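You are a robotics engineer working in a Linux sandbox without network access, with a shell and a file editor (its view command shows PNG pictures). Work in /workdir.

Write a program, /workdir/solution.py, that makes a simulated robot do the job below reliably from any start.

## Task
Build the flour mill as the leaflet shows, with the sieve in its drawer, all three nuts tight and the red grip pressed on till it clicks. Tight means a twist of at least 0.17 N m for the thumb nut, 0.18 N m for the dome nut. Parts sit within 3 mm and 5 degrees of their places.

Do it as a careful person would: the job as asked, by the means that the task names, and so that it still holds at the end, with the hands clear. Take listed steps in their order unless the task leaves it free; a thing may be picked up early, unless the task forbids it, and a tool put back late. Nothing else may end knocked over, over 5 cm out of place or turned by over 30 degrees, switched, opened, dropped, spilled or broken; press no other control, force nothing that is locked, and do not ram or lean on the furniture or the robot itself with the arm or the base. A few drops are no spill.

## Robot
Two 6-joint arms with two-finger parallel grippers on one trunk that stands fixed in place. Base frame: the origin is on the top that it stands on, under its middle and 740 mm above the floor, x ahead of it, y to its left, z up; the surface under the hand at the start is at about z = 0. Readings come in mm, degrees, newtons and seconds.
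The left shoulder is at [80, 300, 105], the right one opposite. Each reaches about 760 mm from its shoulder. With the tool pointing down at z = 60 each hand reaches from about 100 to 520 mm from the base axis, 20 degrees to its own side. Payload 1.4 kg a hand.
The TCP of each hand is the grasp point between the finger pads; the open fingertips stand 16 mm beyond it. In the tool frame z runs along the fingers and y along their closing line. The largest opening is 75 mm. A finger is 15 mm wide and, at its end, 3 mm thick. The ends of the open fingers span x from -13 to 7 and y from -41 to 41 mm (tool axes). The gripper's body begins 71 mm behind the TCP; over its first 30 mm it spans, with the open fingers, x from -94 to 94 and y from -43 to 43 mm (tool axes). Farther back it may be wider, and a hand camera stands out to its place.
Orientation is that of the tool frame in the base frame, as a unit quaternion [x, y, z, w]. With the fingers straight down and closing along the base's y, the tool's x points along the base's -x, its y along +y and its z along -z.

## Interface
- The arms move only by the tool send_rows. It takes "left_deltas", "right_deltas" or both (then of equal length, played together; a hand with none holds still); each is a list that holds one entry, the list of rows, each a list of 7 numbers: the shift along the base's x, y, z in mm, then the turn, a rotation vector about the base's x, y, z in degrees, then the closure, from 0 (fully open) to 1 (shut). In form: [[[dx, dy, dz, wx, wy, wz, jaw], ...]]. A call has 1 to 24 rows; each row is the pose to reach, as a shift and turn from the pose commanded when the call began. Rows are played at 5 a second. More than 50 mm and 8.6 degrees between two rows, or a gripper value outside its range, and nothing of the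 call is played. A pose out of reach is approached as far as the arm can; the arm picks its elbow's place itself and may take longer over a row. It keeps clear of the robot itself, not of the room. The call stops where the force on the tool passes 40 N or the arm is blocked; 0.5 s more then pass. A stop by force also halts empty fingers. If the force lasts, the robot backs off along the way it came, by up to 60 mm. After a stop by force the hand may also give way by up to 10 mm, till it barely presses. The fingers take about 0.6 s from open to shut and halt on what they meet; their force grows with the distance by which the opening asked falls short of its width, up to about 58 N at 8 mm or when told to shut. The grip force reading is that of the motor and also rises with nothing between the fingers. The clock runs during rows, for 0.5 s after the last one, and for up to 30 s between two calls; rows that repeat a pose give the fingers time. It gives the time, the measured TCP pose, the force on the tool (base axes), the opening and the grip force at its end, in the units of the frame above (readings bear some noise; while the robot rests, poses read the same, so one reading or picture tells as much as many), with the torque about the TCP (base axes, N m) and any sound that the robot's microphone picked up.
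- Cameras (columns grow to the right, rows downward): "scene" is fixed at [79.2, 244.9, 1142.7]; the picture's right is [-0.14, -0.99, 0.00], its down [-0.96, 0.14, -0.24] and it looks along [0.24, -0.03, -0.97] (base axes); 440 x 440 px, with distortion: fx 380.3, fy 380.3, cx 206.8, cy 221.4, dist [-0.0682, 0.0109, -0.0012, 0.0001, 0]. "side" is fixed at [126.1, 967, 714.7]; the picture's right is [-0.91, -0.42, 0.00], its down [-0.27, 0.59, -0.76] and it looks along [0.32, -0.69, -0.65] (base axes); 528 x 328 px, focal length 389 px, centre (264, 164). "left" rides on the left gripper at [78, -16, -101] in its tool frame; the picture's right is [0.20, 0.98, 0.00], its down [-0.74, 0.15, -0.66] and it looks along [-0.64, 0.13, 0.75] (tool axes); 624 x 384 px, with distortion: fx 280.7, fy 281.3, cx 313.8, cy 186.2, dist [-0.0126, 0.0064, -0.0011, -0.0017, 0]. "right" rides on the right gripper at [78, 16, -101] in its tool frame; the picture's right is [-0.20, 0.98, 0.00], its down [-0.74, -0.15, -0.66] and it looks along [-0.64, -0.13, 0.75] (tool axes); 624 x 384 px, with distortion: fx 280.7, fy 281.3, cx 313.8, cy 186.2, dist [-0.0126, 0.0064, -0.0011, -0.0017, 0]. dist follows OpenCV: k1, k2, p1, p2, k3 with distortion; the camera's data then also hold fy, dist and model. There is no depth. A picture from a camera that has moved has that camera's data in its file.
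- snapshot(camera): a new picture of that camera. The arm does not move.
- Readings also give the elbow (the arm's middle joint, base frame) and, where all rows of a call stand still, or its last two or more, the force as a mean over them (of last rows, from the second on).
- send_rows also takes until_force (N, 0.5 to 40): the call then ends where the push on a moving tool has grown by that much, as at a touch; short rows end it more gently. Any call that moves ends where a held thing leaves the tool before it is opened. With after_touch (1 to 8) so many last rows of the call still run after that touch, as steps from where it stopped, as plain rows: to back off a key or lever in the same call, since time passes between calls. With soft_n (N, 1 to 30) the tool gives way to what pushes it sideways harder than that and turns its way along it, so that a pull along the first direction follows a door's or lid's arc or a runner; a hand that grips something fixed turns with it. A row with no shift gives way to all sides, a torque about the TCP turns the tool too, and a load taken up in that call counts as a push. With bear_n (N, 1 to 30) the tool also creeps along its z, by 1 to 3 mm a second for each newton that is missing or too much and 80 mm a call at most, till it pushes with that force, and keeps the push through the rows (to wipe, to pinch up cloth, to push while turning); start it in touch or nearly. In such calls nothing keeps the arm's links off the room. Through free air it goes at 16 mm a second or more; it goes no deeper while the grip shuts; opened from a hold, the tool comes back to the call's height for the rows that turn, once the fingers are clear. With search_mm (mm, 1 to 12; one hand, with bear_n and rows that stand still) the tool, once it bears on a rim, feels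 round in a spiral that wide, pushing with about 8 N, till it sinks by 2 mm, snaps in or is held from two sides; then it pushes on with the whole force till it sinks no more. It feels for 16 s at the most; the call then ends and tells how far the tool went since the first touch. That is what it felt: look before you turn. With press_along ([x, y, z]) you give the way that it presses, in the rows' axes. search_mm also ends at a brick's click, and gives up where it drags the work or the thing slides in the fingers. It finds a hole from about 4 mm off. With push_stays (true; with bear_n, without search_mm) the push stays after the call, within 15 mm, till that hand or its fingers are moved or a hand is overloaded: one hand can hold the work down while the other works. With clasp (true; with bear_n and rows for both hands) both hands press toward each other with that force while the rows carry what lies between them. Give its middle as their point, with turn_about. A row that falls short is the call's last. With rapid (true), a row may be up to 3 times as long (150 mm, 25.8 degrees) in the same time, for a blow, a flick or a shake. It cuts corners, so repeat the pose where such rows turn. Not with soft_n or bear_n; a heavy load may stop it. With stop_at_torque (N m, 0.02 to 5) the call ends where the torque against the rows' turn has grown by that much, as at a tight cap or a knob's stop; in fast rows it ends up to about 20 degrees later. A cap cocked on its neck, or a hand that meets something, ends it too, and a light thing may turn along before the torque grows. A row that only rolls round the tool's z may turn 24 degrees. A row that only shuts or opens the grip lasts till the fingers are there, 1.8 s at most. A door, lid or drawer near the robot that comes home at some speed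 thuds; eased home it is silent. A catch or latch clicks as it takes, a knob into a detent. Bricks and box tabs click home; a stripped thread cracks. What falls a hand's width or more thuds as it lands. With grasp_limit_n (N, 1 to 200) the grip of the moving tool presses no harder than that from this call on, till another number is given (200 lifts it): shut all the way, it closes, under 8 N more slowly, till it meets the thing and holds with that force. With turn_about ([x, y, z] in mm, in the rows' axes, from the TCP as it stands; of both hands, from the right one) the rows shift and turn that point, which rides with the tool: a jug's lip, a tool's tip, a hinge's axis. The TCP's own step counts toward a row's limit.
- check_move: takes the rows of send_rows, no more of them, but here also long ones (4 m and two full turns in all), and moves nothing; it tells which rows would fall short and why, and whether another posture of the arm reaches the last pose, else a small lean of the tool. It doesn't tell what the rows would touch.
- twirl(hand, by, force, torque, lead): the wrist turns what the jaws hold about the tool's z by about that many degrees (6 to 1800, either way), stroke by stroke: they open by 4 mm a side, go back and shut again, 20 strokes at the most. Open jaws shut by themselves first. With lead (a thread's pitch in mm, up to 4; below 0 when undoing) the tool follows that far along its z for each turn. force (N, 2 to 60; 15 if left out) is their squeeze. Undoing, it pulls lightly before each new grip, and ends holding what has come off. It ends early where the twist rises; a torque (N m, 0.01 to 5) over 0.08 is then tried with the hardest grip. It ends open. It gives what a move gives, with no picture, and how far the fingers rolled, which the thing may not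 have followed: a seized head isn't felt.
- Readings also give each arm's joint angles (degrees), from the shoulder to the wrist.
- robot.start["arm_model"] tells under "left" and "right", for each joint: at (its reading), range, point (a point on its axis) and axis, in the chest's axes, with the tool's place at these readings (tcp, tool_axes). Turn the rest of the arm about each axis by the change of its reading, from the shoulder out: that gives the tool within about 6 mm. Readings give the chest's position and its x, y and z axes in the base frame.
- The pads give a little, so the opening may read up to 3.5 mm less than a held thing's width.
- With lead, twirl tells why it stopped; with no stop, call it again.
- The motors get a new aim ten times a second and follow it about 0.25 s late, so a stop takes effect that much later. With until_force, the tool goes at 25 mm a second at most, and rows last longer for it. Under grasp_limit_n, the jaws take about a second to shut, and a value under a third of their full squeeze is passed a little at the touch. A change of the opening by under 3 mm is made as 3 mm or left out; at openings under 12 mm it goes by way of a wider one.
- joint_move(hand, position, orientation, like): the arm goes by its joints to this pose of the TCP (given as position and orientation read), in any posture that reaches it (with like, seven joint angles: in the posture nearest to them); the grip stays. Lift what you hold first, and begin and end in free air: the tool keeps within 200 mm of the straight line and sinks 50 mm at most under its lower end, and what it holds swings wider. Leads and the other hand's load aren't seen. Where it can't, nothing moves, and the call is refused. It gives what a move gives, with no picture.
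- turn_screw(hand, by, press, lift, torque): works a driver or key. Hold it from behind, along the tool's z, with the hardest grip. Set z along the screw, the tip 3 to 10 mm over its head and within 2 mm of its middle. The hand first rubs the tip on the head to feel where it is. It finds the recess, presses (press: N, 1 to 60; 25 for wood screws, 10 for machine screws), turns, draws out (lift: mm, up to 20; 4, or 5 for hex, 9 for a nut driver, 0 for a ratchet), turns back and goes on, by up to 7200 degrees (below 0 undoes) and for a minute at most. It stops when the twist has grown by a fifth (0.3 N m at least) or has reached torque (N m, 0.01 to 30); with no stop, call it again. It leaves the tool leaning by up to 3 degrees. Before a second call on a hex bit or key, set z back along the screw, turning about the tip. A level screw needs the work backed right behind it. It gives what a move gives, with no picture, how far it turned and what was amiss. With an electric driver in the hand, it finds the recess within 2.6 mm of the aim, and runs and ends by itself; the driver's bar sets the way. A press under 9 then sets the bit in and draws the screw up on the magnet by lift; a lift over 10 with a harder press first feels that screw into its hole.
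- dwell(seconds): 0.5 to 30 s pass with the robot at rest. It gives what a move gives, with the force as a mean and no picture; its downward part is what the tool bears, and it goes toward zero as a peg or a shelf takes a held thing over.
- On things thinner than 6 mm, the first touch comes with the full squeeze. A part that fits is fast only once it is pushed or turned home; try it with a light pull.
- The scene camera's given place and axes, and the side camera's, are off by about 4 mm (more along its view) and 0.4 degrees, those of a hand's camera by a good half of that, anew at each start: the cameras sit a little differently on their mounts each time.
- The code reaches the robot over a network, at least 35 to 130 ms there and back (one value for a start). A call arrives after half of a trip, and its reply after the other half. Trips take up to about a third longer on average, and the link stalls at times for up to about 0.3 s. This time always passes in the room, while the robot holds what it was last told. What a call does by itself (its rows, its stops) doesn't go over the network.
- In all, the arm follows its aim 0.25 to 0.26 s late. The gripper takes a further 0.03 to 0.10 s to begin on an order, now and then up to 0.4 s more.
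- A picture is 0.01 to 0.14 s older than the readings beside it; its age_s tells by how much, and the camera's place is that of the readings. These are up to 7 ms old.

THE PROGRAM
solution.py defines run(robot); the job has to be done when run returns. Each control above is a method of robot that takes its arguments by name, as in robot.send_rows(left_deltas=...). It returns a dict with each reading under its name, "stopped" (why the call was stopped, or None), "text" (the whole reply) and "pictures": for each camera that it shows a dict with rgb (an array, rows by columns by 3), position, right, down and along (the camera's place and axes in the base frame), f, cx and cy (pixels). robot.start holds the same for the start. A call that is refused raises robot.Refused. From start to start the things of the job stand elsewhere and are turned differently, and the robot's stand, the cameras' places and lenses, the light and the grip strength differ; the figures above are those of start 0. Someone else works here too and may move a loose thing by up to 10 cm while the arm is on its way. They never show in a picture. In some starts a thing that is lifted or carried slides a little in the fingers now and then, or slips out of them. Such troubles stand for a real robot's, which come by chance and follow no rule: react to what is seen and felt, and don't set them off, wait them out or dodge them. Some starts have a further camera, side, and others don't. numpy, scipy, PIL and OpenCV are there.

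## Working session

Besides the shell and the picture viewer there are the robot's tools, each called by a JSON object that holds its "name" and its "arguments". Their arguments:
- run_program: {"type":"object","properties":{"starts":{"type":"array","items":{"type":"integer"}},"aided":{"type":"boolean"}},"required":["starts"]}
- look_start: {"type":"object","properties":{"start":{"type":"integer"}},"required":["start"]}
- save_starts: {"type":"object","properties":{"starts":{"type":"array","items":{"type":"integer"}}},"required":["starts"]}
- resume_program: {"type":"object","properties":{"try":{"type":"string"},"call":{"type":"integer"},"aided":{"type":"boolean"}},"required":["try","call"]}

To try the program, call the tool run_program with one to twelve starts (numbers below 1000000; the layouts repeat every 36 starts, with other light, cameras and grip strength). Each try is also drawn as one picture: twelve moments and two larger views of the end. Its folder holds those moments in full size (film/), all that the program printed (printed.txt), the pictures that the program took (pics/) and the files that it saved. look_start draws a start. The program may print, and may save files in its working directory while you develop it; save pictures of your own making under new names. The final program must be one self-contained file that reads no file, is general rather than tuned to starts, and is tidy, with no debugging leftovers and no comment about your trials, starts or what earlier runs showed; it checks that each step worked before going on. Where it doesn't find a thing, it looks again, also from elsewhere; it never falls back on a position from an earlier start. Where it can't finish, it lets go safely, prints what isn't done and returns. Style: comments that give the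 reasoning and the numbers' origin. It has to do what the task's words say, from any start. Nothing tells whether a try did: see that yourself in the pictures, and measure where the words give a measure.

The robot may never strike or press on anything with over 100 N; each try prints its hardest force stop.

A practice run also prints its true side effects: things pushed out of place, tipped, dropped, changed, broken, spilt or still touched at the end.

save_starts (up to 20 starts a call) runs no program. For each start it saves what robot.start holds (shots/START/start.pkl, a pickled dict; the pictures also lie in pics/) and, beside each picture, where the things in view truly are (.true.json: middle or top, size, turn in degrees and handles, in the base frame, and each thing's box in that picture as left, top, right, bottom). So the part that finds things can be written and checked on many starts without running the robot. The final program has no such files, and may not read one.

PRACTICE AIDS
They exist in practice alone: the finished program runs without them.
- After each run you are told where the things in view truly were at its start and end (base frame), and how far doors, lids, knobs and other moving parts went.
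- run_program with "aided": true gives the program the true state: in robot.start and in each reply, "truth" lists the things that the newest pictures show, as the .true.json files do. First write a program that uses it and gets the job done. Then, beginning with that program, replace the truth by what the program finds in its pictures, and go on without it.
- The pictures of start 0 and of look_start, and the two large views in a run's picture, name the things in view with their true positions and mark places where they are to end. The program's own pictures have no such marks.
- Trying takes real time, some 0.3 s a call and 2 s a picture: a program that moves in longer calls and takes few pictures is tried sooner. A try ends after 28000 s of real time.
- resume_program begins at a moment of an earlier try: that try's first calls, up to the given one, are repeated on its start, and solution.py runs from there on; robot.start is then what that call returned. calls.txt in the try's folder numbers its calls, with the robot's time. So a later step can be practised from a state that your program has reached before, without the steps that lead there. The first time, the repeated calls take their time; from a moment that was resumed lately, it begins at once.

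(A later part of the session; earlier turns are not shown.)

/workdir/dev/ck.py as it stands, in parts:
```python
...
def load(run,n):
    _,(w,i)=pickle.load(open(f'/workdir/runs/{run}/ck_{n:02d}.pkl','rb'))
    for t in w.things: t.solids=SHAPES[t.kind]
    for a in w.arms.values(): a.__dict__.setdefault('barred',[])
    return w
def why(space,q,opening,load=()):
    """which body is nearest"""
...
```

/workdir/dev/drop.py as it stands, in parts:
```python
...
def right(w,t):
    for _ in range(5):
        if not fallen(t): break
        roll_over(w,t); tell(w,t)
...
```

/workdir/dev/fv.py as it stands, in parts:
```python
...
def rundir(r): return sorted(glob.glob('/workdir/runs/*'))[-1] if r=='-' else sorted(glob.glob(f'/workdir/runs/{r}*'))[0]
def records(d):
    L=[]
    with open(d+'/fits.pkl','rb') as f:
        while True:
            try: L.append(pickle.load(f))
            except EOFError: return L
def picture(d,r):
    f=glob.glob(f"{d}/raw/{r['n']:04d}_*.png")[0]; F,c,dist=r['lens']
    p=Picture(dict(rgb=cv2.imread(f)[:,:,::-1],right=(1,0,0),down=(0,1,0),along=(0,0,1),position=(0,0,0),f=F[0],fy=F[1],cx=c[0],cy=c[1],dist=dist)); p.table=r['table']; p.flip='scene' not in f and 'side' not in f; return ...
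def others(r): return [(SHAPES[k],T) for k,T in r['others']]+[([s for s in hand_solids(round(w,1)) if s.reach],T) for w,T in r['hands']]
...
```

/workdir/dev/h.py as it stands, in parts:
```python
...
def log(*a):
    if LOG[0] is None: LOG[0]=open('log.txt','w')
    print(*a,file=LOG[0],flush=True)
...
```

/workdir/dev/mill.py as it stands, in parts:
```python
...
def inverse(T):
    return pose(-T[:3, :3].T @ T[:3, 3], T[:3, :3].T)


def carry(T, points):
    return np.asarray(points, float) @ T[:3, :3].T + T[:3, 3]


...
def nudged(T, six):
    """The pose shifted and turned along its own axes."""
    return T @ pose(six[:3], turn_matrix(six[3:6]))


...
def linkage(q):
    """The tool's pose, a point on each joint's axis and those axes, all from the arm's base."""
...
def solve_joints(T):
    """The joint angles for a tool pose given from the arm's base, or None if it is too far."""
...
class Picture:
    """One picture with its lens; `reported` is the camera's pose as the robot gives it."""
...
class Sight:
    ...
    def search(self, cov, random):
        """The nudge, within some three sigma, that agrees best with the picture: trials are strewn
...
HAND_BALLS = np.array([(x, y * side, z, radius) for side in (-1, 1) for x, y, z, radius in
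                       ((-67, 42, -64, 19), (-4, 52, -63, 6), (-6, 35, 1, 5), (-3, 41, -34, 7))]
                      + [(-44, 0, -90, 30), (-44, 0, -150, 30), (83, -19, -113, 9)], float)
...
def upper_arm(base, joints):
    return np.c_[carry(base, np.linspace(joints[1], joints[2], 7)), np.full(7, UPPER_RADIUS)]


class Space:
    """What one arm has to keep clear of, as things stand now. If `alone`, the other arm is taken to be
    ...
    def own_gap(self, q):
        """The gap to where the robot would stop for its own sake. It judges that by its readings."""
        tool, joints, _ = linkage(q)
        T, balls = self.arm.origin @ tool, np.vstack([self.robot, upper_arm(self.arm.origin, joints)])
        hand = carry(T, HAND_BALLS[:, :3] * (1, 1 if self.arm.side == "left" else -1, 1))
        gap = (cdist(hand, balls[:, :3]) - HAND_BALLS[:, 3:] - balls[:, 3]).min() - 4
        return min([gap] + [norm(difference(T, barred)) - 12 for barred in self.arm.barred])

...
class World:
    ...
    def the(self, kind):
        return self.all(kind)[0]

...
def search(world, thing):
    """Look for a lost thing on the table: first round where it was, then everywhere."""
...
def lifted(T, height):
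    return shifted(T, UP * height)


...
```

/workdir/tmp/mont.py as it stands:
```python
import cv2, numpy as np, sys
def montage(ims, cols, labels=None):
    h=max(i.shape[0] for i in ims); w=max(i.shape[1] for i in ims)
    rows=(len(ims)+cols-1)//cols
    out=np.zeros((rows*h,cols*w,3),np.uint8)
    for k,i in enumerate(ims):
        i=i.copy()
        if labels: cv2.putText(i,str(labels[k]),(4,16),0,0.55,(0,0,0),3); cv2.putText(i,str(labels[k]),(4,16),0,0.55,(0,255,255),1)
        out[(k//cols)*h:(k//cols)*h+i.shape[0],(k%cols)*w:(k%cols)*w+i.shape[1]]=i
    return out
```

```bash
cd /workdir; export PYTHONPATH=$PYTHONPATH:/workdir/tmp:/workdir/dev:/workdir/src OMP_NUM_THREADS=1
cat > tmp/t116.py <<'E'
from ck import *
import glob
w=load('056_start116',10); arm=w.helper; sp=Space(arm,[],alone=True)
for f in sorted(glob.glob('/workdir/runs/056_start116/raw/04[0-6]*right.pkl'))[:9]:
    p=pickle.load(open(f,'rb')); p['rgb']=np.zeros((384,624,3),np.uint8); T=Picture(p).reported@inverse(arm.mount); q=solve_joints(inverse(arm.origin)@T)
    tool,joints,_=linkage(q); balls=np.vstack([sp.robot,upper_arm(arm.origin,joints)]); hand=carry(T,HAND_BALLS[:,:3]*(1,-1,1)); G=cdist(hand,balls[:,:3])-HAND_BALLS[:,3:]-balls[:,3]; i,j=np.unravel_index(G.argmin(),G.shape)
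    print(f[-14:],T[:3,3],'z',T[:3,2],'x',T[:3,0],q,round(G.min(),1),HAND_BALLS[i],balls[j],'wrist',carry(arm.origin,joints[4]), [round(sp.own_gap(solve_joints(inverse(arm.origin)@lifted(T,-h))),1) for h in(7,20,38,57)])
E
python tmp/t116.py; awk '/=== 10 /,/=== 11 /' runs/056_start116/log.txt | grep -v "look" | cut -c1-400 | sed -E 's/ M \[[^]]*\]//; s/t=[0-9.]+ r[0-9.]+ //' | tr -s ' ' | cut -c1-150 | sed -n 63,100p
```

```text
0401_right.pkl [ 110.4 -202.6   75.9] z [-0.2  0.  -1. ] x [-1.  -0.2  0.2] [ 39.1 -19.5 135.2  73.9   8.4 -26.5] 9.8 [ -3.  41. -34.   7.] [  75.5 -287.4  105.    53. ] wrist [ 189.1 -195.2  228.6] [np.float64(6.1), np.float64(2.8), np.float64(1.4), np.float64(5.6)]
0408_right.pkl [ 114.3 -207.    68.4] z [-0.6 -0.1 -0.8] x [-0.8 -0.2  0.6] [ 32.8   6.4 128.9  79.7  12.8 -15.9] 13.8 [-6. 35.  1.  5.] [  63. -229.   38.   50.] wrist [ 246.6 -179.5  174.8] [np.float64(7.5), np.float64(5.2), np.float64(6.2), np.float64(12.4)]
0415_right.pkl [ 102.9 -199.5   70.6] z [-0.5 -0.4 -0.8] x [-0.6 -0.5  0.6] [ 51.8   9.9 124.6  82.    7.8  -7.7] 13.6 [ -6. -35.   1.   5.] [  63. -229.   38.   50.] wrist [ 207.4 -113.   176.5] [np.float64(6.9), np.float64(3.7), np.float64(3.7), np.float64(9.0)]
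0437_right.pkl [ 110.3 -202.6   50.3] z [-0.2 -0.  -1. ] x [-1.  -0.2  0.2] [ 39.5 -16.6 139.6  67.6   8.2 -26.6] 5.9 [-6. 35.  1.  5.] [  63. -229.   38.   50.] wrist [ 190.7 -192.4  202.1] [np.float64(1.4), np.float64(2.4), np.float64(6.9), np.float64(8.1)]
0439_right.pkl [ 111.3 -203.1   37.9] z [-0.2 -0.  -1. ] x [-1.  -0.2  0.2] [ 39.1 -15.5 141.8  64.1   8.2 -26.2] 6.5 [-6. 35.  1.  5.] [  63. -229.   38.   50.] wrist [ 191.1 -193.5  190. ] [np.float64(3.3), np.float64(6.9), np.float64(8.1), np.float64(12.6)]
0441_right.pkl [ 110.  -203.3   19.5] z [-0.2 -0.  -1. ] x [-1.  -0.2  0.2] [ 39.3 -13.6 145.1  58.9   8.2 -26.4] 9.2 [-6. 35.  1.  5.] [  63. -229.   38.   50.] wrist [ 189.8 -193.6  171.6] [np.float64(6.7), np.float64(6.9), np.float64(11.3), np.float64(-1.8)]
0445_right.pkl [ 109.9 -201.7   16.8] z [-0.2 -0.  -1. ] x [-1.  -0.2  0.2] [ 39.7 -12.5 145.1  58.1   8.3 -26.9] 9.8 [-6. 35.  1.  5.] [  63. -229.   38.   50.] wrist [ 190.7 -191.4  168.3] [np.float64(6.2), np.float64(7.0), np.float64(12.0), np.float64(-3.0)]
0447_right.pkl [ 110.  -203.4   43.8] z [-0.2 -0.  -1. ] x [-0.9 -0.2  0.2] [ 39.3 -15.5 140.6  66.1   8.2 -26.5] 5.0 [-6. 35.  1.  5.] [  63. -229.   38.   50.] wrist [ 191.6 -192.3  194.8] [np.float64(1.2), np.float64(3.6), np.float64(6.7), np.float64(9.7)]
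0450_right.pkl [182.2  -6.4  45.8] z [-0.1 -0.2 -1. ] x [-0.3 -0.9  0.2] [67.3 33.5 82.6 76.2  0.8  2.3] 87.0 [ -6. -35.   1.   5.] [ 0.  0. 37. 60.] wrist [213.1  65.7 198.9] [np.float64(82.2), np.float64(79.8), np.float64(77.3), np.float64(74.3)]
 in fit_part bring fetch relay pick take_hold reach_for travel go | truth: 
427 r 2 d [0. 0. 0. 0. 0. 0.] j0.47 got [-0.1 0.1 0. ] [0. 0. 0.] z 54.7 w 39.6 0.1 F [-0.3 -0.7 0.4] 
428 r 1 d [0. 0. 0. 0. 0. 0.] j0.31 got [ 0.1 -0.3 -0.2] [ 0.1 0. -0. ] z 54.5 w 51.7 0.1 F [1.1 0.2 0.5] 
429 r 4 d [ 0.5 -0.4 44.9 0.1 -0. -0. ] j0.31 got [-0.4 -0.6 42.3] [-0.1 0.3 0. ] z 96.8 w 51.7 0.0 F [ 0. -0.4 -2. ] 
 * way thumb nut inf left None [np.float64(0.1)]
 * spot thumb nut right [230. 20.] -210 21.8 lean 0
430 r 1 d [0. 0. 0. 0. 0. 0.] j0.47 got [0.3 0. 0.1] [ 0. -0.1 -0. ] z 96.9 w 39.6 0.1 F [-0.1 -0.1 -0.2] 
431 r 18 d [-10.7 0.9 -55.8 -4. 0.8 31.3] j0.47 got [ -7.7 5.1 -44.7] [-1.5 -1.7 30.6] z 52.2 w 39.6 0.0 F [ 0.6 -0.1 0.2] ["right hand out of reach, 
 * TROUBLE the right arm was stopped on its way: right hand out of reach, approached as far as the arm can
 in fit_part bring fetch relay pick take_hold reach_for travel go | truth: 
432 r 2 d [0. 0. 0. 0. 0. 0.] j0.47 got [ 0. 0. -0.1] [0. 0. 0.] z 52.1 w 39.6 0.0 F [ 0.1 -0.4 0.8] 
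433 r 1 d [0. 0. 0. 0. 0. 0.] j0.31 got [-0.4 -0.2 0. ] [-0.2 0.1 0.2] z 52.1 w 51.7 0.2 F [0.8 0.3 0.4] 
434 r 5 d [ 0.2 -0.5 45. -0.2 0. 0.2] j0.31 got [ 0.5 -1.9 42.8] [-0.5 0.3 0. ] z 94.9 w 51.7 0.1 F [-0.7 0.1 -0.2] 
 * way thumb nut inf left None [np.float64(0.1)]
 * spot thumb nut right [190. -20.] 75 27.6 lean 0
435 r 1 d [0. 0. 0. 0. 0. 0.] j0.47 got [0.2 0.5 0. ] [ 0.1 -0.1 0.1] z 94.9 w 39.6 0.1 F [-0.1 -0.1 -0.2] 
436 r 15 d [ 1.8 -6. -46.7 10.3 -18.8 -30.1] j0.47 got [ 2.1 -5. -44.3] [ 10.2 -18.8 -30.1] z 50.6 w 39.6 0.1 F [0.5 1.1 0.6] 
438 r 3 d [ 0.3 -0.3 -12.9 -0.1 -0.1 -0. ] j0.47 {'until_force': 14} got [ 1.1 -0.5 -12.8] [ 0.3 -0.3 -0. ] z 37.8 w 39.6 0.0 F [-0.1 0.8 -0.6] 
440 r 3 d [ -0.2 0.1 -19. -0. 0.1 -0. ] j0.47 {'until_force': 14} got [ -1.2 -0.2 -17.8] [0. 0. 0.] z 20.0 w 39.6 0.2 F [ 0.4 -0.2 0.9] 
442 r 2 d [-0. 0.7 -3.9 0. 0. 0. ] j0.47 got [ 0.1 0.7 -2.7] [0. 0. 0.] z 17.3 w 39.6 0.2 F [ 0.3 -0.5 4.3] 
443 r 2 d [-0.5 0.3 -1.7 0. 0. 0. ] j0.47 got [-0.1 0.2 -0.1] [0. 0. 0.] z 17.2 w 39.8 0.2 F [ 2.2 -1.1 5.7] 
444 r 1 d [0. 0. 0. 0. 0. 0.] j1.00 got [-0.2 0.9 -0.2] [-0.3 0.3 0. ] z 17.0 w 22.8 57.3 F [ 1.4 -1.5 6. ] 
446 r 4 d [ 0.5 0. 33.8 -0.3 0.5 -0. ] j1.00 got [ 0.3 -1.9 27. ] [-0.3 0.4 -0.2] z 44.0 w 22.8 57.7 F [-0.2 1.4 -2. ] 
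448 r 24 d [ 72.6 197.9 6.6 0.6 -2.2 57.5] j1.00 got [ 73.9 200.4 10.1] [ 1.1 -2.7 57.3] z 54.1 w 22.8 57.5 F [3. 5.4 0.1] 
449 r 3 d [-1.1 -2.3 -7.2 -1.2 0.5 0.2] j1.00 got [-1.6 -2.1 -7.7] [-1.1 0.4 0.3] z 46.4 w 22.8 58.0 F [-0.2 -0.3 -0.7] 
451 r 5 d [ 1.5 -0.1 -27.8 0.3 -0.4 -0.6] j1.00 got [ 0.3 -0.3 -27.8] [-0. -0.2 -0.1] z 18.6 w 22.8 58.5 F [1. 2.7 0.9] 
452 r 3 d [-0.2 -0.8 -4. 0. 0.2 -0.2] j1.00 got [ 0.6 -0.3 -1.9] [-0. -0. -0.4] z 16.7 w 22.8 58.0 F [0.2 1.9 2.3] 
453 r 3 d [ 0. -0. -5. 0. 0. 0.] j1.00 got [-0.1 0.1 -0.4] [0.3 0.1 0.1] z 16.3 w 22.8 58.0 F [0.6 1.8 4.4] 
454 r 3 d [ 0.6 1.3 6.7 0.1 -0.3 0.3] j1.00 got [-0.1 0. 0.5] [-0. -0.2 0.1] z 16.8 w 22.8 57.9 F [0.5 0.2 1.6] 
455 r 1 d [0. 0. 0. 0. 0. 0.] j0.51 got [ 0.4 -0.3 0.2] [-0.1 -0.1 0. ] z 17.0 w 36.7 0.0 F [0.1 0.5 0.2] 
456 r 5 d [ 1. -0.8 45.8 -0.1 -0.2 0.1] j0.51 got [-0.4 -2.9 42.1] [-0.7 0.4 -0. ] z 59.1 w 36.7 0.1 F [ 1.4 3.5 -0.2] 
 * way thumb nut 0.2 left 30 [np.float64(0.1)]
458 r 24 d [ -17.4 -569.2 180.4 -3.1 -21.1 -29. ] j0.51 got [ -15.2 -567.7 183.8] [ -3.1 -21.9 -28.9] z 242.9 w 36.7 0.1 F [ 1.6 -0.3 2.5] 
459 r 4 d [-2.8 8.6 -4.6 1.9 2.3 1.9] j0.51 got [-3.8 7.2 -5. ] [1.8 2.1 1.7] z 237.9 w 36.7 0.1 F [ 0.9 -0.3 1.2] 
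460 l 1 d [0. 0. 0. 0. 0. 0.] j0.47 got [0.1 0. 0. ] [0. 0. 0.] z 238.6 w 40.0 0.0 F [-0.1 0.1 -0.1] 
461 l 24 d [ 32.7 -615.2 -85.2 -41.8 -9.7 -40.1] j0.47 got [ 35.6 -612.9 -85.8] [-41.4 -9.6 -40.2] z 152.8 w 40.0 0.1 F [-1.3 1.5 -1.7] 
462 l 7 d [ -3.7 12.3 -61.7 2.6 0.7 0.1] j0.47 got [ -5.3 8.9 -58.9] [2. 0.5 0.1] z 93.9 w 40.0 0.0 F [ 0.6 -0.7 1. ] 
464 l 5 d [ 1.6 -0.7 -38.8 0.1 0.2 -0.2] j0.47 {'until_force': 14} got [ 1.7 -0.5 -39.6] [ 0.6 0.2 -0. ] z 54.3 w 40.0 0.0 F [-0.7 -0.4 0.9] 
```

```bash
cd /workdir; export PYTHONPATH=$PYTHONPATH:/workdir/tmp:/workdir/dev:/workdir/src OMP_NUM_THREADS=1
cat > tmp/tcr.py <<'E'
from fv import *
import re
for run in sys.argv[1:]:
    d=rundir(run); L=records(d); log=open(d+'/log.txt').read()
    m=re.search(r'done the crank.*\n== checkpoint \d+ call (\d+)',log)
    if not m: continue
    n0=int(m.group(1)); R=[r for r in L if r['kind']=='crank' and r['n']>n0]; P=[r for r in R if r['edge']<0.6]; print(run,len(R),len(P))
    for r in P[:9]:
        p=picture(d,r); out=[]; D=np.diag(np.square(PLAY['crank']))
        for a in (0,-14,14,-28,28,-42,42):
            F=fit(p,r['eye'],SHAPES['crank'],nudged(r['T'],np.r_[0,0,0,0,0,a]),others(r),r['cov']+D,np.random.default_rng(0))
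            out.append(f"{a+F.nudge[5]:.0f}:{F.score:.2f}/{F.count}{'' if F.good else 'x'}" if F else '-')
        print('  ',r['n'],'e%.2f'%r['edge'],' '.join(out))
E
(timeout 100 python tmp/tcr.py 056_start112 056_start113 056_start115 056_start116 056_start118 056_start120 > tmp/o2.txt 2>&1 &); timeout 100 python tmp/tcr.py 056_start119 056_start109 056_start123 054_start79; sleep 3; cat tmp/o2.txt
```

```text
056_start119 22 10
   1002 e0.50 7:0.61/265 -15:0.45/162x 12:0.77/283 -27:0.41/282x 16:0.82/296 -37:0.43/301x 16:0.67/293
   1005 e0.50 -6:0.49/152x -24:0.51/279x 20:0.77/278 -29:0.50/270x 24:0.83/296 -29:0.40/317x 24:0.80/306
   1020 e0.24 -14:0.39/170x -18:0.40/174x 24:0.71/181 -31:0.43/196x 24:0.71/185 -36:0.44/208x 25:0.73/177
   1029 e0.53 0:0.73/80 -12:0.66/100 21:0.76/190 -25:0.39/265x 25:0.84/202 -29:0.48/260x 25:0.86/204
   1039 e0.32 19:0.43/99x -21:0.61/22 30:0.55/108x - 29:0.67/121 -41:0.57/12 34:0.81/129
   1041 e0.52 6:0.71/124 -20:0.70/190 30:0.62/219 -29:0.53/193 26:0.73/222 -56:0.55/30 31:0.77/235
   1043 e0.36 -3:0.51/231x -28:0.37/227x 16:0.62/213 -40:0.47/220x 21:0.54/323x -45:0.41/209x 21:0.50/315x
   1045 e0.41 -1:0.47/234x -17:0.49/289x 21:0.57/317 -28:0.38/218x 17:0.67/276 -50:0.45/80x 33:0.50/286x
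   1053 e0.57 16:0.59/47 -19:0.29/16x 20:0.66/52 - 21:0.67/56 - 22:0.58/54
056_start109 37 12
   799 e0.53 -2:0.71/281 -11:0.80/290 -0:0.79/279 -16:0.80/279 35:0.67/269 -22:0.59/204 39:0.63/275
   893 e0.56 0:0.68/253 -7:0.81/256 1:0.91/251 -15:0.72/243 38:0.63/253 -22:0.38/197x 40:0.63/250
   909 e0.26 8:0.37/214x 12:0.27/257x 14:0.86/260 -32:0.07/350x 13:0.72/244 -45:0.09/330x 7:0.22/228x
   910 e0.25 7:0.30/221x 10:0.24/261x 14:0.89/258 -22:0.10/341x 12:0.47/254x -55:0.13/332x 11:0.23/205x
   916 e0.32 14:0.54/217 -2:0.18/320x 13:1.01/216 -14:0.10/330x 12:0.36/268x -11:0.11/312x 34:0.30/261x
   937 e0.32 15:0.47/213x 17:0.37/209x 13:0.86/212 -12:0.18/205x 14:0.60/206 -29:0.15/191x 16:0.42/202x
   938 e0.33 14:0.52/213x 16:0.47/216x 13:0.81/211 -16:0.19/205x 14:0.47/205x -29:0.16/192x 13:0.59/197
   940 e0.35 15:0.51/214x 16:0.37/217x 13:0.85/212 -10:0.16/202x 23:0.30/215x -27:0.16/194x 13:0.85/213
   941 e0.37 15:0.49/216x 16:0.35/217x 13:0.82/211 -12:0.18/208x 14:0.67/207 -33:0.21/189x 16:0.45/204x
056_start123 33 3
   771 e0.52 -1:0.74/277 -12:0.78/266 5:0.73/274 -27:0.76/193 17:0.77/264 -33:0.57/182 41:0.70/267
   785 e0.54 1:0.82/338 -8:0.86/327 3:0.84/305 -17:0.79/325 15:0.79/327 -43:0.72/312 27:0.70/327
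   825 e0.57 3:0.78/215 -3:0.70/205 9:0.71/213 -19:0.67/186 16:0.71/212 -37:0.41/120x 47:0.63/217
054_start79 62 3
   792 e0.59 3:0.76/57 -14:0.79/30 -6:0.60/64 -30:0.57/33 15:0.14/117x -42:0.76/28 36:0.19/141x
   796 e0.58 -3:0.80/266 -4:0.69/236 -0:0.91/249 -11:0.88/244 9:0.64/251 -13:0.74/187 23:0.53/245x
   861 e0.54 -4:0.91/237 -5:0.87/191 -4:0.86/191 -17:0.67/231 10:0.71/247 -16:0.42/234x 30:0.61/241x
056_start112 28 2
   808 e0.55 -2:0.67/192 -6:0.83/195 -8:0.82/193 -10:0.78/194 10:0.43/191x -20:0.56/188x 38:0.54/182x
   902 e0.51 0:0.69/243 -5:0.85/244 -9:0.77/190 -11:0.66/190 14:0.53/247x -17:0.35/190x 41:0.64/235
056_start113 27 1
   707 e0.59 -0:0.85/299 -1:0.82/281 -0:0.83/299 -6:0.69/283 15:0.60/312x -14:0.42/272x 38:0.36/324x
056_start115 30 0
056_start116 28 2
   819 e0.52 -1:0.70/180 3:0.56/184x -1:0.67/183 -15:0.59/148 23:0.39/71x -27:0.60/142 25:0.23/172x
   821 e0.59 0:0.76/248 6:0.75/181 21:0.54/69 7:0.79/226 8:0.71/239 -32:0.35/252x 19:0.68/173
056_start118 27 1
   805 e0.57 -3:0.75/237 -4:0.71/227 -1:0.51/176x -13:0.47/233x 14:0.47/247x -28:0.23/189x 40:0.58/239x
056_start120 30 4
   810 e0.55 -1:0.53/23 -9:0.29/23x 17:0.35/27x - 29:0.22/114x - 48:0.07/192x
   814 e0.52 -4:0.81/202 -9:0.87/199 -1:0.73/200 -14:0.83/198 14:0.64/186 -43:0.87/190 36:0.61/192x
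   890 e0.51 -2:0.80/262 -9:0.86/247 6:0.67/256 -14:0.81/245 26:0.57/186x -43:0.35/75x 36:0.68/242
   945 e0.59 1:0.84/211 -2:0.71/210 4:0.70/213 -36:0.23/207x 8:0.63/208 -68:0.13/194x 22:0.23/205x
```

```bash
cd /workdir; export PYTHONPATH=$PYTHONPATH:/workdir/tmp:/workdir/dev:/workdir/src OMP_NUM_THREADS=1
python3 dev/short.py runs/056_start120/log.txt | awk '/=== 1 /,/=== 2 /' | cut -c1-150 | sed -n 14,75p; grep -c leant runs/05[046]*/log.txt | grep -v ":0"; grep -h leant runs/04[79]*/log.txt | cut -c1-60,200-400 | head -5
cat > tmp/t120.py <<'E'
from ck import *
import glob
w=load('056_start120',1); arm=w.builder; sp=Space(arm,[w.the('sieve')],alone=True); print(w.table_end[:3,3])
for f in sorted(glob.glob('/workdir/runs/056_start120/raw/00[34]*left.pkl'))[:6]:
    p=pickle.load(open(f,'rb')); p['rgb']=np.zeros((384,624,3),np.uint8); T=Picture(p).reported@inverse(arm.mount); q=solve_joints(inverse(arm.origin)@T)
    print(f[-14:],T[:3,3],q,'elbow',carry(arm.origin,linkage(q)[1][2]),why(sp,q,2))
E
python tmp/t120.py; ls runs/056_start120/film runs/056_start120/pics | head -30
```

```text
33 l4 d 0.1,0.9,32 got -2.1,-0.1,26 z50 w2.0c F0,0,-1  
34 L sieve n393 e.60 f.42 s5 d1.8
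35 l24 d -229,-101,39 r88/88 got -220,-109,46 z96 w2.0c F2,-2,1  ['the left upper arm leant on something, up to 5 N']
36 l3 d 0.1,-0.4,-6.4 got -2,2.1,-7.7 z88 w2.0c F0,-2,0  
37 L drawer n266 e.69 f.50 s8 d2.0 | case n793 e.64 f.52 s6 d1.5 | sieve n393 e.54 f.51 s7 d1.1
38 l10 d 74,31,-0 r0/2 got 66,38,-3.1 z85 w2.0c F-1,0,-1  
39 L drawer n92 e.46 f.19 s2 d0.5 | case n440 e.68 f.59 s1 d0.4 | ring n81 e.59 f.31 s0 d0.3 | sieve WIDE n381 e.58 f.59 s3 d4.8
40 l2 d 2.4,0.7,-5.8 got 4.3,0.2,-5.4 z80 w2.0c F0,0,-1  
41 L drawer n62 e.69 f.22 s0 d0.2 | case n399 e.67 f.58 s2 d0.7 | ring n110 e.54 f.33 s0 d0.3 | sieve n383 e.68 f.58 s7 d0.2
42 l2 d -2.5,0.4,-2.8 got -0.9,-0.1,-2.4 z77 w2.0c F1,0,1  
43 l2 d -1.3,0.4,-0.6 got -1.3,0.8,-0.2 z77 w2.0c F1,-1,-1  
 * aligned [0.1 0.2 2.9 -0.3 -0.9 0.6]
44 l11 d 0,0,-14 got 0,-0.4,-6.9 z70 w2.0c F1,0,6  
 * sank to [0.2 -0.1 -4.2 -0.5 -1.3 0.5]
45 l5 d 0,0,10 got -0.8,0.6,4.2 z74 w2.0c F2,0,2  
46 l24 d 0.6,1.1,-2.9 got 0.9,0.2,-2.8 z71 w2.0c F1,0,0  
47 l5 d -0.6,-1.1,-7.6 got -0.2,0.8,-1.8 z70 w2.0c F1,0,5  
 * felt [0.7 1.7 -4.7 -0.3 -1.4 0.3]
48 l4 d 0.7,-0.5,16 got -0.4,-1,7.9 z78 w2.0c F-1,0,-1  
49 L drawer n108 e.48 f.26 s7 d1.1 | case n366 e.66 f.60 s6 d1.4 | ring n117 e.54 f.34 s0 d0.4 | sieve n383 e.69 f.56 s2 d0.1
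50 l2 d 0.7,-2.4,-1.1 got -0.1,-1.9,-0.4 z77 w2.0c F-1,1,0  
51 l2 d 1.2,-0.7,-0.9 got 0.4,-0.5,-0.6 z76 w2.0c F0,0,-1  
52 l2 d 0.9,-0.2,-0.4 got 1.1,-0.8,-0.7 z76 w2.0c F-1,0,-1  
53 l2 d -0.1,0.4,0.2 got 0,0,0.1 z76 w2.0c F-1,0,-1  
54 l2 d -0.1,0.4,0.1 got 0,0.1,0 z76 w2.0c F-1,-1,0  
 * aligned [-0.2 -1.5 2.3 0.5 0.1 0.2]
55 l11 d 0,0,-14 got 2.1,0,-4.1 z72 w2.0c F-1,2,6  
 * sank to [2.1 -2.4 -2.3 0.1 -0.7 0.3]
56 l6 d 0,0,10 got -1.1,-0.1,3.3 z75 w2.0c F-1,0,0  
57 l24 d 8.7,-0.5,-3 r2/2 got 5.9,-0.9,-4.6 z70 w2.0c F-1,-2,1  
58 l7 d -7.7,1.5,0.1 r2/2 got -6.2,-0.1,-0.1 z70 w2.0c F-1,-2,0  
59 l5 d -1,-1,-7.6 got 1.3,-0.6,-2.5 z68 w2.2c F2,0,3  
 * felt [1.2 -4.1 -5.6 0 0 0.1]
60 l2 d 0,0,-2.4 got 0.2,-0.5,-1.2 z67 w2.2c F1,0,4  
61 L drawer n167 e.50 f.28 s31 d3.4 | case n352 e.57 f.58 s14 d2.4 | ring n141 e.49 f.32 s10 d1.5 | sieve WIDE n345 e.63 f.57 s7 d2.1
 * end [-1 -2.6 3 -1.3 1.4 0.1]
62 l5 d 0.1,-1.8,15 got -0.8,0.3,8.1 z75 w2.0c F0,1,-1  
63 l3 d -0.5,2.2,12 r2/2 got -0.3,1.4,12 z86 w2.0c F0,1,-2  
 * TROUBLE the sieve does not go on
 in fit_sieve fit_part bring lower | truth:
64 l9 d -72,-31,0.6 r0/3 got -62,-36,4.5 z91 w2.0c F3,0,1  
65 L drawer n221 e.66 f.47 s33 d4.7 | case BAD n807 e.34 f.49 s5 d1.5 | sieve n383 e.54 f.57 s5 d2.6
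66 l10 d 74,33,1.6 r2/4 got 61,40,-1.2 z90 w2.0c F-1,0,-1  
67 L drawer n96 e.57 f.24 s10 d2.1 | case n403 e.57 f.57 s14 d2.7 | ring n87 e.55 f.27 s4 d1.2 | sieve WIDE n379 e.66 f.58 s1 d1.0
68 l3 d 1.6,-2.3,-10 got 4.8,-3,-7.7 z82 w2.0c F1,1,0  
69 l2 d -3.1,0.5,-2.6 got -3.4,1.1,-3.7 z78 w2.0c F2,-1,0  
70 L drawer BAD n104 e.32 f.25 s5 d0.9 | case n366 e.65 f.60 s4 d1.3 | ring n115 e.55 f.33 s2 d0.6 | sieve n380 e.70 f.57 s0 d0.2
71 l2 d -0.3,-0.2,-1.7 got 0.5,-0.5,-0.6 z78 w2.0c F0,0,0  
 * aligned [0.4 -0.4 3.7 -0.2 0.1 -0.2]
72 l10 d 0,0,-14 got -0.4,-0.1,-7.7 z70 w2.0c F1,0,6  
 * sank to [0.1 -0.4 -4 -0.1 0 -0.1]
73 l5 d 0,0,10 got -0.7,-0.1,3.5 z74 w2.0c F1,0,-1  
74 l24 d 1.4,0.8,-2.8 got 0.6,-0.9,-2.7 z71 w2.0c F2,-1,0  
75 l5 d -1.4,-0.8,-7.7 got 0,-0.1,-0.8 z70 w2.0c F2,-2,7  
 * felt [-0.3 -1.4 -4.1 -0.1 -0 -0.3]
76 l4 d -0.3,0.7,17 got -1.1,0.2,7.8 z78 w2.0c F-1,0,-1  
77 L drawer n108 e.46 f.15 s10 d0.8 | case n367 e.56 f.59 s17 d2.4 | ring n115 e.57 f.29 s1 d0.5 | sieve n381 e.71 f.57 s1 d0.3
78 l2 d 1.6,-0.4,-1.5 got 0.5,0.3,-0.1 z78 w2.0c F0,0,-1  
79 l2 d 1.3,-0.4,-1.6 got 1.3,-0.1,-1.1 z77 w2.0c F-1,1,0  
 * aligned [-0.2 -0.7 3 -0 0.4 -0.2]
80 l11 d 0,0,-14 got 2.7,-1.1,-8.8 z68 w2.2c F1,1,3  
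 * sank to [2.4 -3.1 -6 -0.6 0 0.1]
runs/054_start3/log.txt:1
runs/056_start120/log.txt:1
233 t=435.2 r4.5 l 21 d [-179.8   -8.5 -129.4   -1.2   -2.1 ant on something, up to 13 N'] 
235 t=438.0 r0.8 l 5 d [ -0.4  -1.  -36.8   0.   -0.   -0. ]per arm leant on something, up to 13 N'] 
240 t=442.8 r0.4 l 4 d [ 0.3  0.4 45.  -0.   0.  -0. ] j0.00g, up to 10 N'] 
241 t=473.8 r6.4 l 2 d [-0.1  0.4 -5.3  0.1 -0.1  0. ] j0.00to 8 N'] 
242 t=474.5 r0.5 l 1 d [0. 0. 0. 0. 0. 0.] j0.00  got [ 0.  
[  0.  502.8   0. ]
/0032_left.pkl [407.8 342.8  24.3] [  6.4  17.5 106.8  41.9   3.5   8.5] elbow [158.8 311.2 356.8] [(9.8, 'fingers', 'table'), (26.0, 'palm', 'bridge'), (26.0, 'palm', 'bush')]
/0034_left.pkl [405.8 343.   50. ] [  6.5  16.1 102.5  48.5   3.5   8.5] elbow [152.6 310.6 358.6] [(26.0, 'palm', 'bridge'), (26.0, 'palm', 'bush'), (26.0, 'palm', 'case')]
/0037_left.pkl [184.  235.6  87.9] [-25.9 -34.  135.8  67.4 -11.9 -45. ] elbow [-54.8 355.7 323.9] [(20.6, 'fingers', 'drawer'), (23.8, 'palm', 'own'), (26.0, 'palm', 'bridge')]
/0039_left.pkl [250.3 273.5  84.7] [ -8.2 -17.6 127.3  65.4 -13.  -63.5] elbow [  0.9 308.6 356.7] [(18.7, 'fingers', 'drawer'), (26.0, 'palm', 'bridge'), (26.0, 'palm', 'bush')]
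/0041_left.pkl [254.9 273.8  79.3] [ -8.2 -15.7 127.3  64.3 -12.7 -63.9] elbow [  8.9 307.4 359.1] [(15.1, 'fingers', 'drawer'), (26.0, 'palm', 'bridge'), (26.0, 'palm', 'bush')]
/0049_left.pkl [252.2 274.5  77.4] [ -8.3 -15.5 127.5  64.7 -12.6 -64.4] elbow [  9.9 307.3 359.4] [(13.8, 'fingers', 'drawer'), (26.0, 'palm', 'bridge'), (26.0, 'palm', 'bush')]
runs/056_start120/film:
00_0s.png
01_45s.png
02_123s.png
03_180s.png
04_297s.png
05_410s.png
06_626s.png
07_858s.png
08_1062s.png
09_1242s.png
10_1467s.png
11_1562s.png

runs/056_start120/pics:
000_left.json
000_left.png
000_right.json
000_right.png
000_scene.json
000_scene.png
000_side.json
000_side.png
005_right.json
005_right.png
008_right.json
008_right.png
010_right.json
010_right.png
013_right.json
```

```bash
cd /workdir; python3 dev/short.py runs/056_start119/log.txt | awk '/=== 1 /,/=== 2 /' | cut -c1-150 | grep -E "\*| L " | head -70
```

```text
 * way sieve 5.0 left 15 [(4.9)]
24 L crank n232 e.70 f.69 s1 d1.7 | sieve n302 e.59 f.41 s25 d1.1 | thumb nut n88 e.75 f.68 s1 d0.9
26 L crank n252 e.67 f.70 s1 d1.2 | sieve BAD n415 e.19 f.36 s4 d0.6
28 L crank n245 e.68 f.68 s2 d1.2 | sieve BAD n439 e.18 f.45 s3 d0.9
 * TROUBLE the sieve is not where it was
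 * took sieve 2.33 0
 * found sieve [460 286 0] moved 29 lean 0
 * way sieve 4.3 left 15 [(4.2)]
40 L crank n268 e.69 f.72 s8 d3.6 | sieve WIDE n266 e.63 f.47 s2 d5.6 | thumb nut n82 e.79 f.58 s1 d1.0
42 L crank n302 e.71 f.69 s2 d1.4 | sieve n360 e.50 f.38 s1 d0.4
44 L crank n323 e.71 f.68 s1 d1.1 | sieve n441 e.44 f.48 s1 d0.6
47 L sieve n405 e.48 f.50 s2 d0.6
49 L sieve n403 e.46 f.45 s1 d0.7
51 L sieve WIDE n398 e.48 f.45 s3 d1.7
53 L drawer n39 e.71 f.32 s2 d1.2 | sieve n398 e.48 f.46 s1 d0.7 | thumb nut n59 e.74 f.58 s1 d0.9
56 L drawer n125 e.56 f.37 s8 d1.3 | sieve n398 e.53 f.47 s0 d0.5 | thumb nut n59 e.73 f.56 s2 d0.8
 * aligned [-0.5 -0 2.2 0.1 -0.4 0.1]
 * sank to [-0.2 -2.6 -2.7 -0.8 -0.4 0.1]
 * felt [-2.1 3.4 -10.1 0.9 -0.2 0.1]
64 L drawer BAD n140 e.17 f.61 s5 d1.2 | sieve n367 e.53 f.49 s1 d0.1 | thumb nut n61 e.73 f.54 s1 d0.8
 * end [-3.1 3.3 -2.2 0.6 -0.1 -0.1]
 * TROUBLE the sieve does not go on
 * spot sieve left [170 20] 30 3.4 lean 0
69 L rack n155 e.70 f.37 s0 d0.7 | sieve WIDE n400 e.58 f.53 s2 d1.7
76 L rack n142 e.71 f.40 s0 d0.4 | sieve n309 e.60 f.54 s3 d2.4
 * way sieve 3.5 left 15 [(3.5)]
79 L rack n148 e.68 f.42 s0 d0.4 | sieve n271 e.71 f.53 s2 d1.7
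81 L rack n135 e.72 f.36 s2 d1.1 | sieve n350 e.53 f.51 s2 d1.1
83 L rack n117 e.79 f.39 s1 d0.6 | sieve n427 e.50 f.52 s2 d0.6
86 L sieve n403 e.59 f.55 s3 d1.3
88 L sieve n399 e.56 f.53 s1 d0.7
91 L drawer n23 e.58 f.25 s30 d4.8 | sieve n401 e.50 f.43 s2 d0.2 | thumb nut n59 e.76 f.57 s25 d5.1
94 L drawer n56 e.46 f.34 s4 d0.8 | sieve n401 e.52 f.45 s0 d0.1 | thumb nut n59 e.76 f.56 s5 d1.4
 * aligned [0 0.6 2.4 0.3 -0.1 0.3]
 * sank to [-0.8 -2.6 1 -0.6 -0.3 0.4]
 * felt [-2.1 -4.3 -1.9 -1.5 0.2 0.1]
102 L drawer n116 e.43 f.36 s12 d1.6 | sieve WIDE n398 e.56 f.43 s1 d1.9 | thumb nut n59 e.69 f.58 s22 d3.1
 * aligned [-0 -1.1 2.5 0.2 0.1 0.1]
 * sank to [-0.5 -1.4 1.1 -0.4 -0 -0]
 * felt [2.3 -1.2 -0.1 -0.6 -1.1 0.3]
113 L drawer n75 e.51 f.22 s4 d0.7 | sieve n398 e.57 f.36 s4 d0.3 | thumb nut n59 e.75 f.57 s3 d1.4
 * aligned [-0 0.5 2.6 0.3 0.2 -0.2]
 * sank to [0.2 0 0.8 -0.4 0.3 -0.2]
 * felt [2.1 -0.2 1.1 -0.8 -0.1 -0.4]
 * TROUBLE the sieve does not go on
125 L drawer n47 e.45 f.23 s7 d3.3 | sieve n397 e.55 f.40 s3 d2.2 | thumb nut n57 e.78 f.53 s4 d2.9
128 L drawer BAD n119 e.39 f.20 s12 d1.4 | sieve n394 e.58 f.44 s1 d0.8 | thumb nut n59 e.76 f.53 s0 d0.3
 * aligned [0.1 0.4 2.7 0.2 0.2 0.2]
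 * sank to [0.3 -2.9 -1.6 -0.8 -0.1 0.3]
 * felt [1.3 -3.9 -1.6 -1.2 -0.4 0.2]
135 L drawer BAD n95 e.35 f.34 s1 d0.8 | sieve n394 e.53 f.45 s4 d0.5 | thumb nut n59 e.76 f.54 s3 d1.5
 * aligned [-0.1 -1.2 3 -0.3 0 -0.1]
 * sank to [-0 -3.7 -1.5 -0.9 -0.1 -0.3]
 * felt [0.8 -1.3 -1.7 -0.4 -0.4 -0.1]
144 L drawer BAD n92 e.23 f.20 s1 d0.3 | sieve WIDE n393 e.62 f.40 s1 d0.4 | thumb nut n59 e.74 f.54 s1 d0.8
 * aligned [0.1 0.8 2.7 0.2 -0.4 -0.1]
 * sank to [-0.5 0.6 -2.4 -0.3 -0.6 -0.2]
 * felt [-0.2 1.9 -2 -0.1 -0.4 -0.1]
 * TROUBLE the sieve does not go on
 * spot sieve left [170 20] 30 3.3 lean 0
157 L rack n145 e.73 f.43 s1 d1.0 | sieve n398 e.58 f.53 s0 d0.5
164 L rack n134 e.70 f.34 s1 d0.8 | sieve n315 e.59 f.46 s5 d4.1
 * spot drawer left [330 360] 0 3.7 lean 0
167 L case n222 e.74 f.42 s4 d2.1 | drawer WIDE n613 e.61 f.35 s9 d14.0 | ring n153 e.70 f.12 s3 d1.3
169 L case n78 e.83 f.33 s4 d1.5 | drawer n781 e.59 f.37 s3 d0.9
171 L drawer n860 e.56 f.38 s2 d0.8 | case n46 e.83 f.19 s2 d0.8
174 L drawer n733 e.52 f.32 s14 d1.8
176 L drawer n711 e.57 f.40 s3 d1.5
179 L drawer n733 e.53 f.57 s1 d0.7 | crank n27 e.64 s0 d0.2 | bush BAD n22 e.60 f.11 s2 d1.6
186 L drawer n665 e.56 f.54 s5 d0.9 | crank n170 e.69 f.62 s3 d1.6 | bush n21 e.69 f.40 s1 d0.7
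```

```bash
cd /workdir; export PYTHONPATH=$PYTHONPATH:/workdir/tmp:/workdir/dev:/workdir/src OMP_NUM_THREADS=1
grep -h leant runs/054_start3/log.txt | cut -c1-300; grep -n "table_end" src/*.py; python - <<'E'
import cv2,numpy as np,glob
ims=[]
for r in ['056_start120','054_start3','049_start20']:
    a=cv2.imread(f'/workdir/runs/{r}/pics/000_scene.png'); s=glob.glob(f'/workdir/runs/{r}/pics/000_side.png')
    b=cv2.imread(s[0]) if s else np.zeros((328,528,3),np.uint8); ims.append(np.vstack([cv2.resize(a,(528,528)),b]))
cv2.imwrite('/workdir/tmp/m.png',np.hstack(ims))
E
grep -l leant runs/*/log.txt
```

```text
131 t=253.6 r3.3 l 24 d [ -78.6  -77.9   59.6    5.    -3.  -114.5] j1.00  got [-79.8 -79.6  61.2] [   3.9   -2.6 -114.3] z 138.7 w 12.0 57.1 F [ 1.5  0.3 -1.6] M [-0.06, -0.01, 0.06] ['the left upper arm leant on something, up to 5 N'] 
src/p60_world.py:79:        self.table_end = pose((0, 415, 0))  # to the left, the table reaches past the arm's plate at least
src/p60_world.py:81:        self.obstacles.append((Body([COUNTER], 14.0), self.table_end))
src/p64_survey.py:65:    world.table_end[1, 3] = max(world.table_end[1, 3], kit[:, 1].max() + 20)
runs/044_start4/log.txt
runs/048_start16/log.txt
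runs/049_start24/log.txt
runs/051_start3/log.txt
runs/054_start3/log.txt
runs/056_start120/log.txt
```

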